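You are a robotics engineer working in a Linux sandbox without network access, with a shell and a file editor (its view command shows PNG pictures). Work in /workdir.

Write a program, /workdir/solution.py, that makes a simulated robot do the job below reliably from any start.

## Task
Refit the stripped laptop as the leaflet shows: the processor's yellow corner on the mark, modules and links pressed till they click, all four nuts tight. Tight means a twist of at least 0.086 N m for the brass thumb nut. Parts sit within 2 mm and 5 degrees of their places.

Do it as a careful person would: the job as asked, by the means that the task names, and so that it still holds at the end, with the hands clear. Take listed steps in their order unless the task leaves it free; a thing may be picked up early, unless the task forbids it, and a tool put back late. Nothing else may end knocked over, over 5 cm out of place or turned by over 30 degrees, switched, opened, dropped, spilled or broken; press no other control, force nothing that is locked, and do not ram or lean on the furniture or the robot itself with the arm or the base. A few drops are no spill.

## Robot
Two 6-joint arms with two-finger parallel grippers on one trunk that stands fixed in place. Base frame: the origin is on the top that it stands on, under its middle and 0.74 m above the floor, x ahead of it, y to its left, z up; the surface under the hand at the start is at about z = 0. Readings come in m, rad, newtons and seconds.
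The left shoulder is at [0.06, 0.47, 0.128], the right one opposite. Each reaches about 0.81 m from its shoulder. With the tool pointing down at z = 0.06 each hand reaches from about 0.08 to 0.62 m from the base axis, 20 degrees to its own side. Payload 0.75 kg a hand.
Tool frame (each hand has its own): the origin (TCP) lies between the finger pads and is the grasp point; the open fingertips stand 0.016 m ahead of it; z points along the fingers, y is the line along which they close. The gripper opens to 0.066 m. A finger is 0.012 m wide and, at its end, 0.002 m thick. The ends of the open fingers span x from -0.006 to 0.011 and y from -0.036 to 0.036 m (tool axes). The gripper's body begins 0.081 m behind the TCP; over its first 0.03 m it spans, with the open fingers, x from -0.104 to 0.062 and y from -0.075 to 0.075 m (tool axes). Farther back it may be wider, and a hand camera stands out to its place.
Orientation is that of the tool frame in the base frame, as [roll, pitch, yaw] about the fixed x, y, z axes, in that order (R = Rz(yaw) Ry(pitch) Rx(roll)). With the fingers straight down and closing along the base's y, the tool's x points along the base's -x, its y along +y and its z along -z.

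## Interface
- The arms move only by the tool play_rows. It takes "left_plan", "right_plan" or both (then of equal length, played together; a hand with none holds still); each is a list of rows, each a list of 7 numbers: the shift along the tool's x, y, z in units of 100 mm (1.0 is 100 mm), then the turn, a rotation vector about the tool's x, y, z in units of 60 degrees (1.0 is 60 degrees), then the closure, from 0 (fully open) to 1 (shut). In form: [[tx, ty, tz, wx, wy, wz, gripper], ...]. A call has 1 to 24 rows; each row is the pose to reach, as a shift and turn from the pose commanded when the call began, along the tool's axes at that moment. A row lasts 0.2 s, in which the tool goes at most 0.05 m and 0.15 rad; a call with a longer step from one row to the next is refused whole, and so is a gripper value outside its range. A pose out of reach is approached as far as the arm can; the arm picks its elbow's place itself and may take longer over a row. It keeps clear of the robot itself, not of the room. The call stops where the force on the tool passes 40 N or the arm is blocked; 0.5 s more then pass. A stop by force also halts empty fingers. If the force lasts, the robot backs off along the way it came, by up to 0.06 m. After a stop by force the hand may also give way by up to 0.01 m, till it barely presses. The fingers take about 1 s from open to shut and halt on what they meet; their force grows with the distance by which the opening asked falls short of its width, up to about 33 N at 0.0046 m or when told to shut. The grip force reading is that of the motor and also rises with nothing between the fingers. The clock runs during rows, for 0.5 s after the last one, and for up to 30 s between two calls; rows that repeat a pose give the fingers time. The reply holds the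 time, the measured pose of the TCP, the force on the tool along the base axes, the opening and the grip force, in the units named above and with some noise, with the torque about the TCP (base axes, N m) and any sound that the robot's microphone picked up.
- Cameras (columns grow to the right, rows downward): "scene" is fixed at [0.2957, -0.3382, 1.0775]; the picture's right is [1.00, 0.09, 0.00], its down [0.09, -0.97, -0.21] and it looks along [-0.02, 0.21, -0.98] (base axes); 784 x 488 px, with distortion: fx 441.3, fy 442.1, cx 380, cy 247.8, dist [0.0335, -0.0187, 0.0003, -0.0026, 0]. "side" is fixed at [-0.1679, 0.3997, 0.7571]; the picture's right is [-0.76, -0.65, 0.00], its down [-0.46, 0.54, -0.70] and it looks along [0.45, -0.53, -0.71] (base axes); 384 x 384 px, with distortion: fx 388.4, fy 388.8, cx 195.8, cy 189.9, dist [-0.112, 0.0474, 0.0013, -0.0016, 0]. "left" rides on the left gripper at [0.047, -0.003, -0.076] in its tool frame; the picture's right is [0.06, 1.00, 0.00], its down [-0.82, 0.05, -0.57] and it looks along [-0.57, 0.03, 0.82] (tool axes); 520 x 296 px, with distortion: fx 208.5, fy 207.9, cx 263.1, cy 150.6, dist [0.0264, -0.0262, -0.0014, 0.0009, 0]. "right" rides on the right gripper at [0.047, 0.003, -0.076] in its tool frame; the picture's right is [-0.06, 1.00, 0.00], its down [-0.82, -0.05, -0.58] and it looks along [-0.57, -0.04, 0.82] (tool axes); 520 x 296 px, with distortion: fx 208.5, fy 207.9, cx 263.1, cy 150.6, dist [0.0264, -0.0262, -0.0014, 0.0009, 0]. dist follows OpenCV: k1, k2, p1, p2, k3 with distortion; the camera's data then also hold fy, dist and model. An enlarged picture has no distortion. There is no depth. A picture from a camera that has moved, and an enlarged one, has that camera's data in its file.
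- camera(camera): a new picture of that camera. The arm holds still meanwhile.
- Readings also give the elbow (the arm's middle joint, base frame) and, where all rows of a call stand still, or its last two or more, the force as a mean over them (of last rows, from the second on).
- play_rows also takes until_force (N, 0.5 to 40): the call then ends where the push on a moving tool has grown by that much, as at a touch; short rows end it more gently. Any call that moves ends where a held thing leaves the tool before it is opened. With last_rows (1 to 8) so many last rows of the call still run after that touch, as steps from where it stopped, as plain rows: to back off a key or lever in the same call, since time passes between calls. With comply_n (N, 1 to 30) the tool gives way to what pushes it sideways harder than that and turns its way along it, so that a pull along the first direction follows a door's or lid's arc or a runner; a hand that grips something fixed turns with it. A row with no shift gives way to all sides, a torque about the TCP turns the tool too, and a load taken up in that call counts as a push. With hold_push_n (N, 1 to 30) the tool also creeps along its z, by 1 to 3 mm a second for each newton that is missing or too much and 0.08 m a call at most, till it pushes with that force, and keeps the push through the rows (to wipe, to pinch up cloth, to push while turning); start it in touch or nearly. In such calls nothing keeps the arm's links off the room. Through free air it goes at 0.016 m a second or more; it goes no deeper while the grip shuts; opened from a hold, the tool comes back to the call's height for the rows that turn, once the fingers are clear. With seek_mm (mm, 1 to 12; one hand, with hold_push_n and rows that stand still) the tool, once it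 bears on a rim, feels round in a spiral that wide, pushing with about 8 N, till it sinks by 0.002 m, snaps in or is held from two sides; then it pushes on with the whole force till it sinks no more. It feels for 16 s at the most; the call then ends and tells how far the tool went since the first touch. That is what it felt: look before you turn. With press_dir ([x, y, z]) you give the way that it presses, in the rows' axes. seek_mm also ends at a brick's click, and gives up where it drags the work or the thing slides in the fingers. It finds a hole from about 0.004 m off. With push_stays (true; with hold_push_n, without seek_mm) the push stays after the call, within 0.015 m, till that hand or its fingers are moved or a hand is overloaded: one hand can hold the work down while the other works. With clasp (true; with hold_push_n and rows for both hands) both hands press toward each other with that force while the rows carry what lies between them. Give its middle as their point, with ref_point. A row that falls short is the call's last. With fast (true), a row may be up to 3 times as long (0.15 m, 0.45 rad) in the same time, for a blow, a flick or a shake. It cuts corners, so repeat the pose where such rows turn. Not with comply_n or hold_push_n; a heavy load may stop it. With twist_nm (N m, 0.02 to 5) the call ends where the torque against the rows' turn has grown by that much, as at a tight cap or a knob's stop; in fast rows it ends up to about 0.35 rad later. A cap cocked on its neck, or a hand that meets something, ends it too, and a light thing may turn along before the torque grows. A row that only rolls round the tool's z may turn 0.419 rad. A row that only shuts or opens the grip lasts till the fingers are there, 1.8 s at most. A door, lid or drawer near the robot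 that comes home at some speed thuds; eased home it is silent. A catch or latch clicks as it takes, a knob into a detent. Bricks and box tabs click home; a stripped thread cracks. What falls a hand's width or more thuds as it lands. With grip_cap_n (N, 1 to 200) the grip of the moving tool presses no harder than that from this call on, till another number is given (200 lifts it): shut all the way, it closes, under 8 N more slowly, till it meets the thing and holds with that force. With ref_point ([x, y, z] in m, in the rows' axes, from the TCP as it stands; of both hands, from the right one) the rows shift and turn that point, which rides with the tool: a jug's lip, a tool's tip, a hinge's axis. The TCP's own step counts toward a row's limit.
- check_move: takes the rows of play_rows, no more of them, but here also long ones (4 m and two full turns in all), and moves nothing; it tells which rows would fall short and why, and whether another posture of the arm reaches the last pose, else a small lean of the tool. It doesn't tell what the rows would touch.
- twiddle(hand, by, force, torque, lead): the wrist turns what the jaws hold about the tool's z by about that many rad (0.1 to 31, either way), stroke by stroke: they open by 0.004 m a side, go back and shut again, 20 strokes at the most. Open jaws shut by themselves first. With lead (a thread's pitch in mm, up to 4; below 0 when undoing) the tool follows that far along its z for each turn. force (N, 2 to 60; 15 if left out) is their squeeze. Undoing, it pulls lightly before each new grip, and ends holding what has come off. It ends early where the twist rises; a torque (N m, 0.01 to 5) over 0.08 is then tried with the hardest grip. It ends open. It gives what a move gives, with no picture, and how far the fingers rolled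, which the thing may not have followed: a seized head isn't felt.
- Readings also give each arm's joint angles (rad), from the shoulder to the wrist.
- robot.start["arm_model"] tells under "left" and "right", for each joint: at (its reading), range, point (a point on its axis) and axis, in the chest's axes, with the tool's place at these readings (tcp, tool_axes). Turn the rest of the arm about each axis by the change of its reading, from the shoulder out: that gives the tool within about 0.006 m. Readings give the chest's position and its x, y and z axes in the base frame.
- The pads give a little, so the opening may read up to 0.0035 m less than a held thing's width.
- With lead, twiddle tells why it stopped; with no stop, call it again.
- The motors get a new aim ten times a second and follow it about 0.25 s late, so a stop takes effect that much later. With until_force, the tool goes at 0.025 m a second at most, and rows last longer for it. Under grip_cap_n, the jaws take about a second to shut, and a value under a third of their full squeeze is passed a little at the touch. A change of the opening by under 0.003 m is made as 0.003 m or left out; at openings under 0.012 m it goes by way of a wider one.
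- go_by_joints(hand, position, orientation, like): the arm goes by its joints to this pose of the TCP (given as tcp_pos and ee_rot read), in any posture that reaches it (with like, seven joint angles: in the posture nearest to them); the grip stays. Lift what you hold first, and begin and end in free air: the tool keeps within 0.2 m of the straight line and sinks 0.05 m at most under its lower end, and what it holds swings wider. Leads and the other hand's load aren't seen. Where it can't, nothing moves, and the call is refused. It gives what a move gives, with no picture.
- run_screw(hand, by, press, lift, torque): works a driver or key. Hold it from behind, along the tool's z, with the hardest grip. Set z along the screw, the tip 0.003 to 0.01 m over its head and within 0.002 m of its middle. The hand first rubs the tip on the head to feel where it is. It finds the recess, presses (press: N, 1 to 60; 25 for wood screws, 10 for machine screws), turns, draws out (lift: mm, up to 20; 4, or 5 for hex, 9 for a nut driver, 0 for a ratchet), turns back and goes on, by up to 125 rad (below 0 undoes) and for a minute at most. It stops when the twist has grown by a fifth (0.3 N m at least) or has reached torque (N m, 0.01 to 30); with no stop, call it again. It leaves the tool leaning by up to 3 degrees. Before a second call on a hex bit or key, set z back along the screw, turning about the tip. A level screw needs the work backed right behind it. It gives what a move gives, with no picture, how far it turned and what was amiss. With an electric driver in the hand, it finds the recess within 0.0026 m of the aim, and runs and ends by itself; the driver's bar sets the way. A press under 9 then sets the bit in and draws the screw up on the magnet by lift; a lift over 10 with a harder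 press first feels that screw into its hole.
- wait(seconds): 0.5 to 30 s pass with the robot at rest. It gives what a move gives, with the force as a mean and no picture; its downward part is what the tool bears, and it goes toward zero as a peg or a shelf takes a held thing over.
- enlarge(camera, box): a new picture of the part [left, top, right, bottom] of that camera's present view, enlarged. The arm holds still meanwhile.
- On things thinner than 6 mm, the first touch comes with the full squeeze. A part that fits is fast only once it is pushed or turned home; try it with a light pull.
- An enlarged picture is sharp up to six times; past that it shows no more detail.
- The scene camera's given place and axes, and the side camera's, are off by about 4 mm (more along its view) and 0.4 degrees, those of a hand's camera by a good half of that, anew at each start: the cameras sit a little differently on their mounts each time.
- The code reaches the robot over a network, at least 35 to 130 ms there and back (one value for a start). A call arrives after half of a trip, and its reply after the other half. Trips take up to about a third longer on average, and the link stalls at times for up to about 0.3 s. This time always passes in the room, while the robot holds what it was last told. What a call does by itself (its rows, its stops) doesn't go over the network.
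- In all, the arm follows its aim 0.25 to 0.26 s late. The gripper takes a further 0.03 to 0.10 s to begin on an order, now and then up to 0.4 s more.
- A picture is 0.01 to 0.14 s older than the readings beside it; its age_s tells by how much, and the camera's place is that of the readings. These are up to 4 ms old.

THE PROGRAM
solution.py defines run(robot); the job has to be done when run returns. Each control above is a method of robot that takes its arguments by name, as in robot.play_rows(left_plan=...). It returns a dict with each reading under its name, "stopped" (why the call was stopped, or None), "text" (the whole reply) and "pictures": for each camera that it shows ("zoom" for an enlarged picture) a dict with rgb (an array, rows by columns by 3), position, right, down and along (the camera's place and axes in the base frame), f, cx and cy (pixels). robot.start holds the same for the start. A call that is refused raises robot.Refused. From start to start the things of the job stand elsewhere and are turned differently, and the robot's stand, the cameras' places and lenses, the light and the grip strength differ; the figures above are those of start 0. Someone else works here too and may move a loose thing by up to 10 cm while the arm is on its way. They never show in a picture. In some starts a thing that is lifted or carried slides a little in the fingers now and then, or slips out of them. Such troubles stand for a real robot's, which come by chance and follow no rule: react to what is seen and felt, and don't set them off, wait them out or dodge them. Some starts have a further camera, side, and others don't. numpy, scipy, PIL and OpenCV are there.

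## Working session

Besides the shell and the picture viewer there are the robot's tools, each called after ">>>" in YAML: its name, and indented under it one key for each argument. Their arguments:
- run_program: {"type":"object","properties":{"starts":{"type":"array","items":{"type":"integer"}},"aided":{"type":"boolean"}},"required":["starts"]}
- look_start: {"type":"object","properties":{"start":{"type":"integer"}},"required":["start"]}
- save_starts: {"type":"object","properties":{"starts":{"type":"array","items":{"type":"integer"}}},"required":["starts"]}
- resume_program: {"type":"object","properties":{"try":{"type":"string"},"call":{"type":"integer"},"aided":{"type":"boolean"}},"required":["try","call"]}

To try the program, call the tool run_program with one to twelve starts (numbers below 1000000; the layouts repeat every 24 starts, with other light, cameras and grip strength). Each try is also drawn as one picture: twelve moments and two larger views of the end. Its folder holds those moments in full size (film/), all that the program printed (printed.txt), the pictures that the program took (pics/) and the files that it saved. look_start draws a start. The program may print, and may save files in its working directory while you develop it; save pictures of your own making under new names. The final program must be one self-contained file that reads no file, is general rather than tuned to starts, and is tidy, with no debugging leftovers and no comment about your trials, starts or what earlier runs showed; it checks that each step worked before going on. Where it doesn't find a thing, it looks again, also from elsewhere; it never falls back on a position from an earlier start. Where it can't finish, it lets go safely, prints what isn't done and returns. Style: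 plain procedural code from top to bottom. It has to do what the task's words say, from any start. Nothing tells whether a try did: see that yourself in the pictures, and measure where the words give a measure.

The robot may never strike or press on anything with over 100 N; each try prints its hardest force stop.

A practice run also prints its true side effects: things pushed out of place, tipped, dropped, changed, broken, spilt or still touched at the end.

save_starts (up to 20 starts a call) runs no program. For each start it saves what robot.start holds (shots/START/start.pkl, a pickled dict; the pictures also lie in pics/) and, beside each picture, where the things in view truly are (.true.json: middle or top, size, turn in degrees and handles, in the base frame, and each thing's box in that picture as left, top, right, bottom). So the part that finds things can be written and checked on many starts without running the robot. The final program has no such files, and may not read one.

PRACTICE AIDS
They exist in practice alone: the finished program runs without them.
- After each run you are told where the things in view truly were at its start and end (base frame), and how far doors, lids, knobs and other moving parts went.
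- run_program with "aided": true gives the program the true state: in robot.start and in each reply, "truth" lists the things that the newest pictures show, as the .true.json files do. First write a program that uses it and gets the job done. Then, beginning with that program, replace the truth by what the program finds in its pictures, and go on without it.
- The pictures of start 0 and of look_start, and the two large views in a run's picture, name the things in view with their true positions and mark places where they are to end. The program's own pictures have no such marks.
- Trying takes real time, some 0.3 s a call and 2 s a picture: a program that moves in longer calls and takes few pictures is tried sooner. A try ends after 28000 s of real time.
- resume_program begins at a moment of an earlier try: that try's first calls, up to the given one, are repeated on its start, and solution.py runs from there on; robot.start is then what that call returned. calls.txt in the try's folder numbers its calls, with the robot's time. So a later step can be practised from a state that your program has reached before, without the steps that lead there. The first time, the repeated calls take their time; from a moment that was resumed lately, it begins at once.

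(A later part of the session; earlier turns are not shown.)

```bash
cd /workdir && ls && wc -l src/*.py dev/lib.py && cat mk.sh && cat src/a_vision.py
```

```text
dev
mk.sh
pics
runs
shots
solution.py
src
start0
tab.py
  329 src/a_vision.py
  166 src/b_models.py
  174 src/c_arm.py
  141 src/d_seeing.py
  206 src/e_planning.py
   20 dev/lib.py
 1036 total
#!/bin/bash
cat "$@" > /workdir/solution.py
import cv2
import numpy as np
from scipy import fft
from scipy.spatial.transform import Rotation

MM = 0.001
DEG = np.pi / 180


# ------------------------------------------------------------------ poses

def pose(place=(0, 0, 0), turn=(0, 0, 0)):
    """A 4 x 4 pose from a place and a rotation vector or matrix."""
    out = np.eye(4)
    turn = np.asarray(turn, float)
    out[:3, :3] = turn if turn.ndim == 2 else cv2.Rodrigues(turn)[0]
    out[:3, 3] = place
    return out


def inverse(a):
    return pose(-a[:3, :3].T @ a[:3, 3], a[:3, :3].T)


def carry(a, points):
    return np.asarray(points, float) @ a[:3, :3].T + a[:3, 3]


def turn_of(a):
    return Rotation.from_matrix(a[:3, :3]).as_rotvec()


def gap(a, b):
    """Shift and turn that lead from pose a to pose b, in a's axes."""
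    between = inverse(a) @ b
    return np.r_[between[:3, 3], turn_of(between)]


def heading(a):
    return np.arctan2(a[1, 0] - a[0, 1], a[0, 0] + a[1, 1])


def tilt_of(a):
    return np.arccos(np.clip(a[2, 2], -1, 1))


def norm(v):
    return float(np.linalg.norm(v))


# ------------------------------------------------------------------ shapes

def box(u, v, wide, deep, corner=0.0):
    """Outline of a rectangle, with round corners if asked."""
    arc = np.linspace(0, np.pi / 2, 4) if corner else np.zeros(1)
    points = []
    for k, (a, b) in enumerate([(1, 1), (-1, 1), (-1, -1), (1, -1)]):
        middle = np.array([u + a * (wide / 2 - corner), v + b * (deep / 2 - corner)])
        points += [middle + corner * np.array([np.cos(t), np.sin(t)]) for t in arc + k * np.pi / 2]
    return np.array(points)


def disc(u, v, radius, deep=None, start=0, end=360):
    """Outline of a circle or ellipse, or a stretch of it."""
    t = np.radians(np.arange(start, min(end + 1, start + 360), 7.5))
    return np.c_[u + radius * np.cos(t), v + (deep or radius) * np.sin(t)]


def shape(prisms, spacing=1.0):
    """A model from (outline, foot, top, colour) prisms in mm, with points spaced along its edges.

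    A colour with a fourth number is that of a shiny face, which may look like anything."""
    walls, samples, colours = [], [], []
    for k, (outline, foot, top, colour) in enumerate(sorted(prisms, key=lambda p: p[2])):
        ring = np.pad(np.r_[outline, outline[:1]], [(0, 0), (0, 3 - len(outline[0]))]).astype(float)
        run = np.r_[0, np.cumsum(np.linalg.norm(np.diff(ring, axis=0), axis=1))]
        count = max(6, round(run[-1] / spacing))
        along = (np.arange(count) + 0.5) * run[-1] / count
        side = np.searchsorted(run, along) - 1
        way = (ring[side + 1] - ring[side]) / (run[side + 1] - run[side])[:, None]
        spot = ring[side] + way * (along - run[side])[:, None]
        for level, face in [(top, 2 * k)] + [(foot, 2 * k + 1)] * int(top - foot > 2.5):
            samples.append(np.c_[(spot + [0, 0, level]) * MM, way, np.full(count, face)])
        cuts = np.unique(np.r_[run[:-1], np.arange(0, run[-1] - 1, 20.0)])
        fine = np.array([np.interp(cuts, run, axis) for axis in ring.T]).T
        onward = np.roll(fine, -1, axis=0)
        walls.append(np.stack([fine + [0, 0, top], onward + [0, 0, top], onward + [0, 0, foot], fine + [0, 0, foot]], 1))
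        colours += [colour, [0.55 * c for c in colour]]
    samples, ends, walls = np.vstack(samples), np.cumsum([len(wall) for wall in walls]), np.vstack(walls) * MM
    return {"walls": walls, "runs": list(zip(np.r_[0, ends[:-1]], ends)), "low": walls.min(axis=(0, 1)),
            "high": walls.max(axis=(0, 1)), "points": samples[:, :3], "ways": samples[:, 3:6],
            "faces": samples[:, 6].astype(int), "colours": np.array([c[:3] for c in colours], float),
            "shiny": np.array([len(c) > 3 for c in colours])}


# ------------------------------------------------------------------ pictures

def as_view(picture):
    """A picture without distortion, with its camera's pose."""
    axes = np.array([picture["right"], picture["down"], picture["along"]], float).T
    return {"rgb": np.asarray(picture["rgb"], np.float32), "f": float(picture["f"]),
            "centre": np.array([picture["cx"], picture["cy"]], float) - 0.5,
            "pose": pose(picture["position"], Rotation.from_matrix(axes).as_matrix())}


def shrunk(view, times):
    if times <= 1:
        return view
    rgb = view["rgb"][:view["rgb"].shape[0] // times * times, :view["rgb"].shape[1] // times * times]
    rgb = cv2.resize(rgb, None, fx=1 / times, fy=1 / times, interpolation=cv2.INTER_AREA)
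    return dict(view, rgb=rgb, f=view["f"] / times, centre=(view["centre"] + 0.5) / times - 0.5)


def pixels(view, seen):
    """Pixels of points given in the camera's frame."""
    return seen[..., :2] / np.maximum(seen[..., 2:], 0.004) * view["f"] + view["centre"]


def project(view, points):
    return pixels(view, carry(inverse(view["pose"]), points))


def sample(image, where, outside=0):
    where = np.asarray(where, np.float32)
    return cv2.remap(image, where[..., 0], where[..., 1], cv2.INTER_LINEAR, borderValue=outside)


def fill(canvas, outlines, value):
    cv2.fillPoly(canvas, (outlines * 16 + 0.5).astype(np.int32), value, shift=4)


def paint(view, model, place, canvas=None, value=None):
    """Which face of the model each pixel shows (-1: none); with value, its silhouette in that value."""
    if canvas is None:
        canvas = np.full(view["rgb"].shape[:2], -1, np.int16)
    seen = carry(inverse(view["pose"]) @ place, model["walls"])
    walls = np.clip(pixels(view, seen), -8000, 8000)
    along, drop = walls[:, 1] - walls[:, 0], walls[:, 3] - walls[:, 0]
    facing = along[:, 0] * drop[:, 1] > along[:, 1] * drop[:, 0]
    shown = (seen[:, 0, 2] > 0.004) & (walls.max(axis=1) > -200).all(axis=1)
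    for k, (first, last) in enumerate(model["runs"]):
        if shown[first:last].any():
            if facing[first:last].any():
                fill(canvas, walls[first:last][facing[first:last]], 2 * k + 1 if value is None else value)
            fill(canvas, walls[None, first:last, 0], 2 * k if value is None else value)
    return canvas


def hidden_pixels(view, covers):
    """Where the fingers, or the given (model, pose) pairs, are in the way."""
    hidden = np.zeros(view["rgb"].shape[:2], np.int16)
    for other, other_place in covers:
        paint(view, other, other_place, hidden, 1)
    for points in view.get("blind", ()):
        fill(hidden, cv2.convexHull(pixels(view, points).astype(np.float32))[None, :, 0], 1)
    return cv2.dilate(hidden, np.ones((7, 7), np.uint8)) > 0


def visible_edges(view, model, place, covers):
    """The model's edge points that the view should show, with the faces on both sides of each."""
    faces = paint(view, model, place)
    faces[hidden_pixels(view, covers)] = -2
    seen_from = inverse(view["pose"]) @ place
    seen = carry(seen_from, model["points"])
    spot = pixels(view, seen)
    way = pixels(view, seen + 1e-4 * model["ways"] @ seen_from[:3, :3].T) - spot
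    out = np.c_[-way[:, 1], way[:, 0]] / (np.linalg.norm(way, axis=1, keepdims=True) + 1e-12)
    keep = np.flatnonzero((seen[:, 2] > 0.02) & (spot > 4).all(axis=1)
                          & (spot < np.array(faces.shape[::-1]) - 5).all(axis=1))

    def face_at(offset):
        at = np.round(spot[keep] + offset * out[keep]).astype(int)
        return faces[at[:, 1], at[:, 0]]

    own = model["faces"][keep]
    inner, outer, beyond = face_at(-1.7), face_at(1.7), face_at(3.0)
    outer = np.where(outer == own + 1, np.where(own % 2, outer, beyond), outer)
    good = (inner == own) & (outer != own) & (outer != -2) & (beyond != -2)
    return keep[good], spot[keep[good]], out[keep[good]], inner[good], outer[good]


def edge_matches(view, model, place, covers, reach):
    """For each visible edge point: where across the edge the picture has steps, and how well each suits."""
    index, spot, out, inner, outer = visible_edges(view, model, place, covers)
    colours = np.log(model["colours"] + 12)
    step = colours[inner] - colours[outer]
    size = np.linalg.norm(step, axis=1)
    known = (outer >= 0) & ~model["shiny"][inner] & ~model["shiny"][outer]
    use = np.flatnonzero(~known | (size > 0.3))
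    use = use[np.linspace(0, len(use) - 1, min(len(use), 900)).astype(int)]
    if len(use) < 6:
        return None
    index, spot, out, inner, outer, step, size, known = [a[use] for a in (index, spot, out, inner, outer, step, size, known)]
    offsets = np.arange(-reach - 2, reach + 2.1, 0.5)
    line = spot[:, None] + offsets[None, :, None] * out[:, None]
    aside = np.c_[-out[:, 1], out[:, 0]][:, None]
    profile = sum(sample(view["rgb"], line + k * aside) for k in (-1, 0, 1)) / 3
    inside = ((line >= 0) & (line <= np.array(view["rgb"].shape[1::-1]) - 1)).all(axis=2)
    slope = np.linalg.norm(profile[:, 1:-3] + profile[:, :-4] - profile[:, 3:-1] - profile[:, 4:], axis=2)
    before, here, after = slope[:, 1:-3], slope[:, 2:-2], slope[:, 3:-1]
    peak = (here > before) & (here >= after) & inside[:, :-8] & inside[:, 8:]
    shift = offsets[4:-4] + 0.25 * (after - before) / np.maximum(2 * here - before - after, 1e-6) * peak
    found = np.log(profile[:, :-8] + 12) - np.log(profile[:, 8:] + 12)
    strength = np.linalg.norm(found, axis=2)
    agree = np.einsum("mlc,mc->ml", found, step / (size[:, None] + 1e-9)) / (strength + 1e-9)
    wanted = np.where(known, np.clip(0.45 * size, 0.15, 1.0), 0.35)[:, None]
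    suits = np.clip(strength / wanted - 0.25, 0, 1) * np.where(known[:, None], np.clip(agree, 0, 1) ** 3, 0.8) * peak
    weight = np.where(inner % 2 == 1, 0.3, np.where(outer == inner + 1, 0.5, 1.0))
    return {"view": view, "index": index, "points": model["points"][index], "spot": spot, "out": out,
            "shift": shift, "suits": suits, "weight": weight}


def edge_terms(match, place, spread):
    """Residuals in pixels, their weights and their derivatives by a shift and turn in the model's axes."""
    view = match["view"]
    seen_from = inverse(view["pose"]) @ place
    seen = carry(seen_from, match["points"])
    moved = np.einsum("mi,mi->m", pixels(view, seen) - match["spot"], match["out"])
    off = match["shift"] - moved[:, None]
    score = match["suits"] / (1 + (off / spread) ** 2) ** 2
    best = (np.arange(len(off)), score.argmax(axis=1))
    pull = np.c_[match["out"], -np.einsum("mi,mi->m", match["out"], seen[:, :2]) / seen[:, 2]] * view["f"] / seen[:, 2:]
    pull = pull @ seen_from[:3, :3]
    return off[best], score[best] * match["weight"], np.c_[pull, np.cross(match["points"], pull)]


def fit(views, model, guess, doubt, search, covers=(), prior=None):
    """Fit the model's edges to the views.

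    doubt: how far the pose may be from prior (else from guess), as shifts and turns in the model's axes,
    or as their covariance.
    search: how far (m) an edge may lie from where the guess puts it.
    Returns the pose, the share of the edges that were found, and the pose's information matrix."""
    place, prior = guess, guess if prior is None else prior
    stiffness = np.linalg.inv(doubt if np.ndim(doubt) == 2 else np.diag(np.square(doubt)))
    share, knowledge = 0.0, np.zeros((6, 6))
    for reach_m in [search / 2.2 ** k for k in range(4) if search / 2.2 ** k > 0.5 * MM] + [0.0, 0.0]:
        matches = []
        for view in views:
            distance = max(0.08, min(view["pose"][2, 3] / 0.8, norm(view["pose"][:3, 3] - place[:3, 3])))
            reach = max(2.5, reach_m * view["f"] / distance)
            times = int(np.ceil(reach / 9))
            match = edge_matches(shrunk(view, times), model, place, covers, np.ceil(reach / times))
            if match:
                matches.append((match, reach / times))
        if not matches:
            return guess, 0.0, np.zeros((6, 6))
        for narrowing in (1.0, 0.7, 0.5, 0.35, 0.25, 0.25):
            knowledge, drive, hits, total = np.zeros((6, 6)), np.zeros(6), 0.0, 0.0
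            for match, reach in matches:
                spread = max(0.8, reach * narrowing)
                off, weight, slope = edge_terms(match, place, spread)
                hits += (np.minimum(2 * weight, match["weight"])).sum()
                total += match["weight"].sum()
                weight = weight / spread ** 2 * min(1.0, 300 / len(off))
                knowledge += slope.T @ (slope * weight[:, None])
                drive += slope.T @ (off * weight)
            change = np.linalg.solve(knowledge + stiffness, drive + stiffness @ gap(place, prior))
            place = place @ pose(change[:3], change[3:])
            share = hits / (total + 10)
    return place, share, knowledge


def plan_view(view, middle, reach, grain):
    """The view as seen on the level plane through middle, up to reach (x, y) from it, at grain metres a pixel."""
    half = np.ceil(np.asarray(reach) / grain).astype(int)
    eye = view["pose"][:3, 3]
    plan = {"pose": pose(eye, np.diag([1.0, -1.0, -1.0])), "f": (eye[2] - middle[2]) / grain,
            "centre": half + (eye[:2] - middle[:2]) * [1, -1] / grain}
    columns, rows = np.meshgrid(np.arange(-half[0], half[0] + 1), np.arange(-half[1], half[1] + 1))
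    plan["ground"] = middle + np.stack([columns, -rows, 0 * rows], axis=-1) * grain
    source = shrunk(view, int(grain * view["f"] / norm(eye - middle)))
    where = project(source, plan["ground"])
    plan["rgb"] = sample(source["rgb"], where)
    plan["shown"] = ((where > 0) & (where < np.array(source["rgb"].shape[1::-1]) - 1)).all(axis=2)
    return plan


def tints(rgb):
    """Two hue channels and a weak brightness channel."""
    red, green, blue = np.moveaxis(np.log(np.asarray(rgb, np.float32) + 15), -1, 0)
    return np.stack([red - green, blue - green, (red + green + blue) * 0.17], axis=-1)


def ridges(rgb):
    """The direction of edges as a doubled angle, with a strength that saturates."""
    logs = np.log(rgb + 15)
    across, down = cv2.Sobel(logs, -1, 1, 0, scale=1 / 4), cv2.Sobel(logs, -1, 0, 1, scale=1 / 4)
    doubled = np.stack([(across ** 2 - down ** 2).sum(axis=2), 2 * (across * down).sum(axis=2)], axis=-1)
    return doubled / (np.linalg.norm(doubled, axis=2, keepdims=True) + 0.12)


def likely_places(view, model, rest, reach, turns, count, fineness):
    """Poses near rest, turned about the vertical, at which the view looks like the model; the likeliest first."""
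    size = model["high"] - model["low"]
    grain = max(norm(size[:2]) / fineness, 0.7 * MM)
    corners = carry(pose(turn=rest[:3, :3]), [model["low"], model["high"]])
    middle = rest[:3, 3] + [0, 0, corners[:, 2].max()]
    half = int(0.5 * (norm(size) + 2 * norm((model["high"] + model["low"])[:2] / 2)) / grain) + 2
    plan = plan_view(view, middle, np.asarray(reach) * np.ones(2) + half * grain, grain)
    if not plan["shown"].any():
        return []
    shown = cv2.erode(plan["shown"].astype(np.uint8), np.ones((3, 3), np.uint8))[..., None]
    tint, padded = tints(plan["rgb"]), [fft.next_fast_len(length, True) for length in shown.shape[:2]]
    spectrum = fft.rfft2(np.dstack([ridges(plan["rgb"]) * shown, tint, (tint ** 2).sum(axis=2)]), padded, (0, 1))
    offset = plan["centre"] - np.array(shown.shape[1::-1]) // 2 + half
    stamp = {"pose": plan["pose"], "f": plan["f"] * 2, "centre": offset * 2 + 0.5, "rgb": np.zeros((4 * half + 2,) * 2)}
    palette = np.vstack([model["colours"], [[135, 140, 150]]]).astype(np.float32)
    best, best_turn = -9.0, 0.0
    for turn in turns:
        faces = paint(stamp, model, pose(rest[:3, 3], Rotation.from_rotvec([0, 0, turn]).as_matrix() @ rest[:3, :3]))
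        rgb = cv2.resize(palette[faces], None, fx=0.5, fy=0.5, interpolation=cv2.INTER_AREA)
        body = cv2.resize((faces >= 0).astype(np.float32), None, fx=0.5, fy=0.5, interpolation=cv2.INTER_AREA) ** 4
        body = (body / body.sum())[..., None]
        outline, wanted = ridges(rgb), tints(rgb)
        template = np.dstack([outline / np.linalg.norm(outline, axis=2).sum(), -2 * wanted * body, body])
        product = np.add.reduceat(spectrum * fft.rfft2(template, padded, (0, 1)).conj(), [0, 2], axis=2)
        sums = fft.irfft2(product, padded, (0, 1))[:len(shown) - 2 * half, :shown.shape[1] - 2 * half]
        score = sums[..., 0] - 0.8 * np.sqrt(np.maximum(sums[..., 1] + (wanted ** 2 * body).sum(), 0) + 0.03)
        best, best_turn = np.maximum(score, best), np.where(score > best, turn, best_turn)
    best[shown[half:-half, half:-half, 0] == 0] = -9.0
    places = []
    while len(places) < count and best.max() > -0.3:
        row, column = np.unravel_index(best.argmax(), best.shape)
        turn = Rotation.from_rotvec([0, 0, best_turn[row, column]]).as_matrix()
        at = np.r_[plan["ground"][row + half, column + half, :2], rest[2, 3]]
        places.append((pose(at, turn @ rest[:3, :3]), float(best.max())))
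        cv2.circle(best, (int(column), int(row)), max(2, int(0.7 * size[:2].min() / grain)), -9.0, -1)
    return places
```

```bash
cd /workdir && cat src/b_models.py
```

```text
# ------------------------------------------------------------------ what the things look like
# Lengths are in mm. u runs to the right and v away from the reader of the leaflet; a part's foot is at height 0.

GREY, DARK, BLACK, WHITE = (115, 116, 124), (58, 60, 64), (30, 30, 33), (200, 198, 195)
GREEN, RED, BLUE, YELLOW, COPPER = (38, 86, 62), (180, 52, 50), (45, 90, 160), (200, 165, 40), (145, 78, 38)
STEEL, BRASS = (140, 140, 150, 1), (180, 140, 50, 1)
FLOOR, BOARD, SOCKET, BOSS, STUD_TIP = 16.0, 18.5, 21.6, 25.6, 35.6
SINK_STUDS, BATTERY_STUDS = [(33, 46), (-33, 46)], [(101, -70), (-101, -70)]


def decal(outline, height, colour, layer=1):
    return outline, height + 0.02 * layer, height + 0.02 * layer, colour


def ear(u, v, radius, hole, foot, top, colour):
    return [(disc(u, v, radius), foot, top, colour), decal(disc(u, v, hole), top, STEEL)]


def mat_prisms():
    return [(box(0, 46, 860, 330, 8), 0, 8, WHITE)]


def laptop_prisms():
    outer, inner = box(0, 0, 329.8, 227.8, 8.5), box(0, 0, 324.1, 222.1, 5.8)
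    board = [(84, 110), (-84, 110), (-84, 30), (-161, 30), (-161, -38), (-12, -38), (-12, -31), (96, -31), (96, 30),
             (84, 30)]
    prisms = [(inner, FLOOR, FLOOR, GREY), (np.r_[outer, outer[:1], inner[:1], inner[::-1]], FLOOR, 20.9, DARK),
              (np.array(board), FLOOR, BOARD, GREEN), (box(0, -23, 22.2, 12), BOARD, SOCKET, RED),
              (box(89, 11, 12, 14.2), BOARD, SOCKET, YELLOW), (box(120, -31, 30.1, 22.1), FLOOR, SOCKET, WHITE),
              (box(0, 62, 37.6, 37.6), BOARD, SOCKET, WHITE)]
    for side in (-1, 1):
        prisms += [decal(disc(120 * side, 66, 27), FLOOR, DARK), decal(box(138 * side, -76, 34, 58, 3), FLOOR, DARK),
                   (box(40 * side, 11, 68.1, 30.1), BOARD, SOCKET, WHITE),
                   (box(-119, 19 * side - 4, 78.1, 22.1), BOARD, SOCKET, WHITE)]
        prisms += [(box(u * side, 44, 7.8, 7.8, 1), BOARD, 21.4, (85, 85, 88)) for u in (54, 66)]
    for u, v in SINK_STUDS + BATTERY_STUDS:
        prisms += [(disc(u, v, 4), BOARD if v > 0 else FLOOR, BOSS, STEEL), (disc(u, v, 1.8), BOSS, 34.0, STEEL)]
    return prisms


def speaker_prisms(side, mark):
    return [(box(0, 0, 33.7, 57.5, 2.6), 0, 12, DARK), decal(box(0, 26.5, 26, 2.8), 12, mark),
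            decal(disc(0, -11.2, 14.6), 12, (85, 87, 82)), decal(disc(0, -11.2, 11.5), 12, (35, 35, 38, 1), 2),
            decal(disc(0, 16, 12.5, 8.8), 12, (35, 35, 38, 1)),
            *ear(8 * side, 33, 4.6, 2, 0, 3.1, mark), *ear(-21 * side, -24, 4.6, 2, 0, 3.1, mark)]


def fan_prisms():
    return [(np.r_[[(28, 31), (-28, 31)], disc(0, 0, 28, start=180)], 0, 12, STEEL), decal(disc(0, 0, 20), 12, BLACK),
            *ear(27, -22, 5, 2, 0, 3.1, (42, 42, 45)), *ear(-27, -22, 5, 2, 0, 3.1, (42, 42, 45))]


def port_prisms():
    return [(box(0, 0, 58, 34, 1.5), 0, 2.6, (85, 48, 135)), (box(-24, 0, 9, 14), 2.6, 5.4, YELLOW),
            (box(19, 9, 19.8, 14.3), 2.6, 9.8, STEEL), (box(19, -9, 19.8, 14.3), 2.6, 9.8, STEEL),
            *ear(13, 21, 4.8, 2, 0, 2.62, BRASS), *ear(-19, -21, 4.8, 2, 0, 2.62, BRASS)]


def processor_prisms():
    corner = np.array([(0, 0), (7.4, 0), (0, 7.4)])
    return [(box(0, 0, 37.6, 37.6), 0, 1.3, GREEN), (box(0, 0, 29.9, 29.9, 2.5), 1.3, 4.3, STEEL),
            decal(corner - 18.4, 1.3, YELLOW), decal(corner - 14.05, 4.3, YELLOW)]


def sink_prisms():
    u = np.r_[22, np.linspace(32, 98, 13), 146]
    t = np.clip((u - 32) / 66, 0, 1)
    middle, slope = np.c_[u, 4 + 38 * t * t * (3 - 2 * t)], 38 * 6 * t * (1 - t) / 66
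    aside = 4.5 * np.c_[-slope, np.ones(len(u))] / np.hypot(slope, 1)[:, None]
    pipe = np.r_[middle - aside, (middle + aside)[::-1]]
    prisms = [(box(0, 0, 44, 44, 2.8), 9.9, 12.3, COPPER), (box(0, 4, 43.6, 19.5, 2), 12.3, 18.6, (40, 41, 44)),
              (pipe, 12.3, 15.8, COPPER), ((pipe * [-1, 1])[::-1], 12.3, 15.8, COPPER)]
    for side in (-1, 1):
        prisms += [(box(119.5 * side, 42.5, 47.5, 9.6), 0, 12.2, BLACK), (box(25 * side, -16, 6, 8), 9.9, 12.35, STEEL),
                   *ear(33 * side, -16, 6.5, 2.4, 9.9, 12.4, STEEL)]
    return prisms


def radio_prisms():
    return [(box(0, 0, 30, 22), 0, 1.2, GREEN), decal(box(13, 0, 3.4, 18.7), 1.2, BRASS),
            (box(-2.2, 0, 23.9, 20.9, 1.2), 1.2, 4.9, WHITE), decal(box(-2.2, -3.9, 7.9, 7.9), 4.9, (100, 100, 100))]


def drive_prisms():
    return [(box(0, 0, 78, 22), 0, 1.2, (38, 38, 40)), decal(box(37, 0, 3.3, 18.8), 1.2, BRASS),
            (box(-3, 0, 69.3, 22), 1.2, 8, (160, 92, 35)), decal(box(-3, 0, 44.1, 7.1), 8, WHITE)]


def memory_prisms():
    return [(box(0, 0, 68, 30), 0, 1.2, BLUE), decal(box(0, 13, 63, 3.4), 1.2, (130, 120, 110, 1)),
            (box(0, -2.3, 65.5, 24.8, 0.5), 1.2, 5.1, BLUE), decal(box(0, -2, 46, 11.1), 5.1, WHITE)]


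def battery_prisms():
    prisms = [(box(0, 0, 183.2, 51.4, 1.8), 0, 13, (52, 52, 55)), decal(box(0, 0, 150.5, 40.3), 13, (175, 175, 172)),
              (box(0, 32, 22, 10), 1.6, 5.5, RED)]
    for side in (-1, 1):
        prisms += [(box(94.5 * side, 0, 7, 9.8), 10.1, 12.9, (52, 52, 55)),
                   *ear(101 * side, 0, 6.5, 2.4, 10.1, 12.95, (52, 52, 55))]
    return prisms


def link_prisms(wide, deep, colour, letter, ink):
    """A link, with the letter O of its print, which tells its ends apart."""
    u, v, radius = letter
    return [(box(0, 0, wide, deep, 1.4), 0, 8, colour), decal(disc(u, v, radius), 8, ink),
            decal(disc(u, v, radius - 0.82), 8, colour, 2)]


def nut_prisms():
    return [(disc(0, 0, 7.5), 0, 9, BRASS), decal(disc(0, 0, 2.3), 9, (50, 45, 35))]


def fingertips(opening):
    """The outline of the fingers as the hand camera sees it, before a brighter ground, in the tool's frame."""
    right = np.array([(15.0, 20.4, -24), (7.1, 2.5, 16), (7.5, 0, 16), (-2.7, 0, 16), (-17.3, 4.1, -24), (-10, 30, -24)])
    right = right + [0, opening / MM / 2, 0]
    return shape([(box(0, 0, 2000, 2000) @ np.eye(2, 3) + [0, 0, 100], -0.01, -0.01, GREY), (right, 0, 0, BLACK),
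                  (right[::-1] * [1, -1, 1], 0, 0, BLACK)], 0.4)


# Points in the tool's frame: what a finger hides from the hand camera, its tip, and the gripper's body.
FINGER_BULK = [MM * np.array([(-2.9, -0.2, 16.2), (7.8, -0.2, 16.2), (7.6, 2.7, 16.2), (-17.5, 3.7, -24), (15.5, 21, -24)]),
               MM * np.array([(-17.5, 3.7, -24), (10, 10, -6), (7, 48, -8), (-2, 68, -14), (-36, 110, -62), (-33, 2, -60)])]
FINGERTIP = MM * np.array([(x + spread * up, y + 0.45 * up * (y > 0), 16 - up) for up in (0, 6, 14)
                           for x, spread in ((-2.7, -0.36), (2.5, 0), (7.5, 0.2)) for y in (0, 2.2)])
GRIPPER_BODY = MM * np.array([(-104, 30, -95), (-104, -30, -95), (-104, 30, -135), (-104, -30, -135), (20, 75, -81),
                              (20, -75, -81), (-20, 75, -81), (-20, -75, -81), (64, 20, -76), (64, -20, -76),
                              (64, 0, -110), (0, 0, 16)])


def kind_of(prisms, seats, grips, entry, alike=(180,), pivot=(0, 0, 0), clicks=False):
    """seats: (u, v, height) in the laptop. entry: how far above its seat the part meets its pins or guides.
    grips: (u, v, lowest and highest height of the fingertips, whether they close along u, width).
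    alike: the turns about pivot after which it looks much the same."""
    return {"prisms": prisms, "model": shape(prisms, 0.6), "seats": seats, "grips": grips, "entry": entry * MM,
            "alike": np.radians(alike), "pivot": np.multiply(pivot, MM), "clicks": clicks, "round": False}


def all_kinds():
    speaker_grips = [(0, v, 4, 8, True, 33.7) for v in (0, -8, 10)]
    kinds = {
        "blue speaker": kind_of(speaker_prisms(-1, BLUE), [(-138, -76, FLOOR)], speaker_grips + [(4, 0, 6, 8, False, 57.5)], 8.3),
        "red speaker": kind_of(speaker_prisms(1, RED), [(138, -76, FLOOR)], speaker_grips + [(-4, 0, 6, 8, False, 57.5)], 8.3),
        "fan": kind_of(fan_prisms(), [(-120, 66, FLOOR), (120, 66, FLOOR)],
                       [(0, 6, 4, 8, True, 56), (0, 1.5, 6, 8, False, 59)], 8.3, (90, 180, 270)),
        "port board": kind_of(port_prisms(), [(129, 11, FLOOR)], [(24, 0, 3.8, 6, False, 32.3)], 8.3),
        "processor": kind_of(processor_prisms(), [(0, 62, SOCKET)],
                             [(0, 0, -0.2, 0, along_u, 37.6) for along_u in (True, False)], 3, (90, 180, 270)),
        "heat sink": kind_of(sink_prisms(), [(0, 62, FLOOR)], [(0, 4, 13.8, 15, False, 19.5)], 10, ()),
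        "radio card": kind_of(radio_prisms(), [(120, -31, SOCKET)], [(-4, 0, 0.8, 2, False, 22)], 3, clicks=True),
        "drive": kind_of(drive_prisms(), [(-119, 15, SOCKET), (-119, -23, SOCKET)],
                         [(u, 0, 2.5, 4.5, False, 22) for u in (-2, -15, 12)], 3, clicks=True),
        "memory module": kind_of(memory_prisms(), [(-40, 11, SOCKET), (40, 11, SOCKET)],
                                 [(u, 0, -0.2, 0, False, 30) for u in (0, -14, 14)], 3, clicks=True),
        "battery": kind_of(battery_prisms(), [(0, -70, FLOOR)], [(0, 0, 7, 9, False, 51.4)], 10),
        "red link": kind_of(link_prisms(22, 25, RED, (0, -4.2, 1.8), WHITE), [(0, -30, SOCKET)],
                            [(0, 0, 2.5, 4.5, True, 22), (0, 0, 2.5, 4.5, False, 25)], 3, (90, 180, 270), clicks=True),
        "yellow link": kind_of(link_prisms(28, 14, YELLOW, (-4.2, 0, 2.2), BLACK), [(96.5, 11, SOCKET)],
                               [(0, 0, 2.5, 4.5, False, 14), (0, 0, 2.5, 4.5, True, 28)], 3, clicks=True),
        "nut": kind_of(nut_prisms(), [(u, v, STUD_TIP) for u, v in SINK_STUDS + BATTERY_STUDS],
                       [(0, 0, 3, 5.5, False, 15)], 0, ())}
    kinds["nut"]["round"] = True
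    return kinds
```

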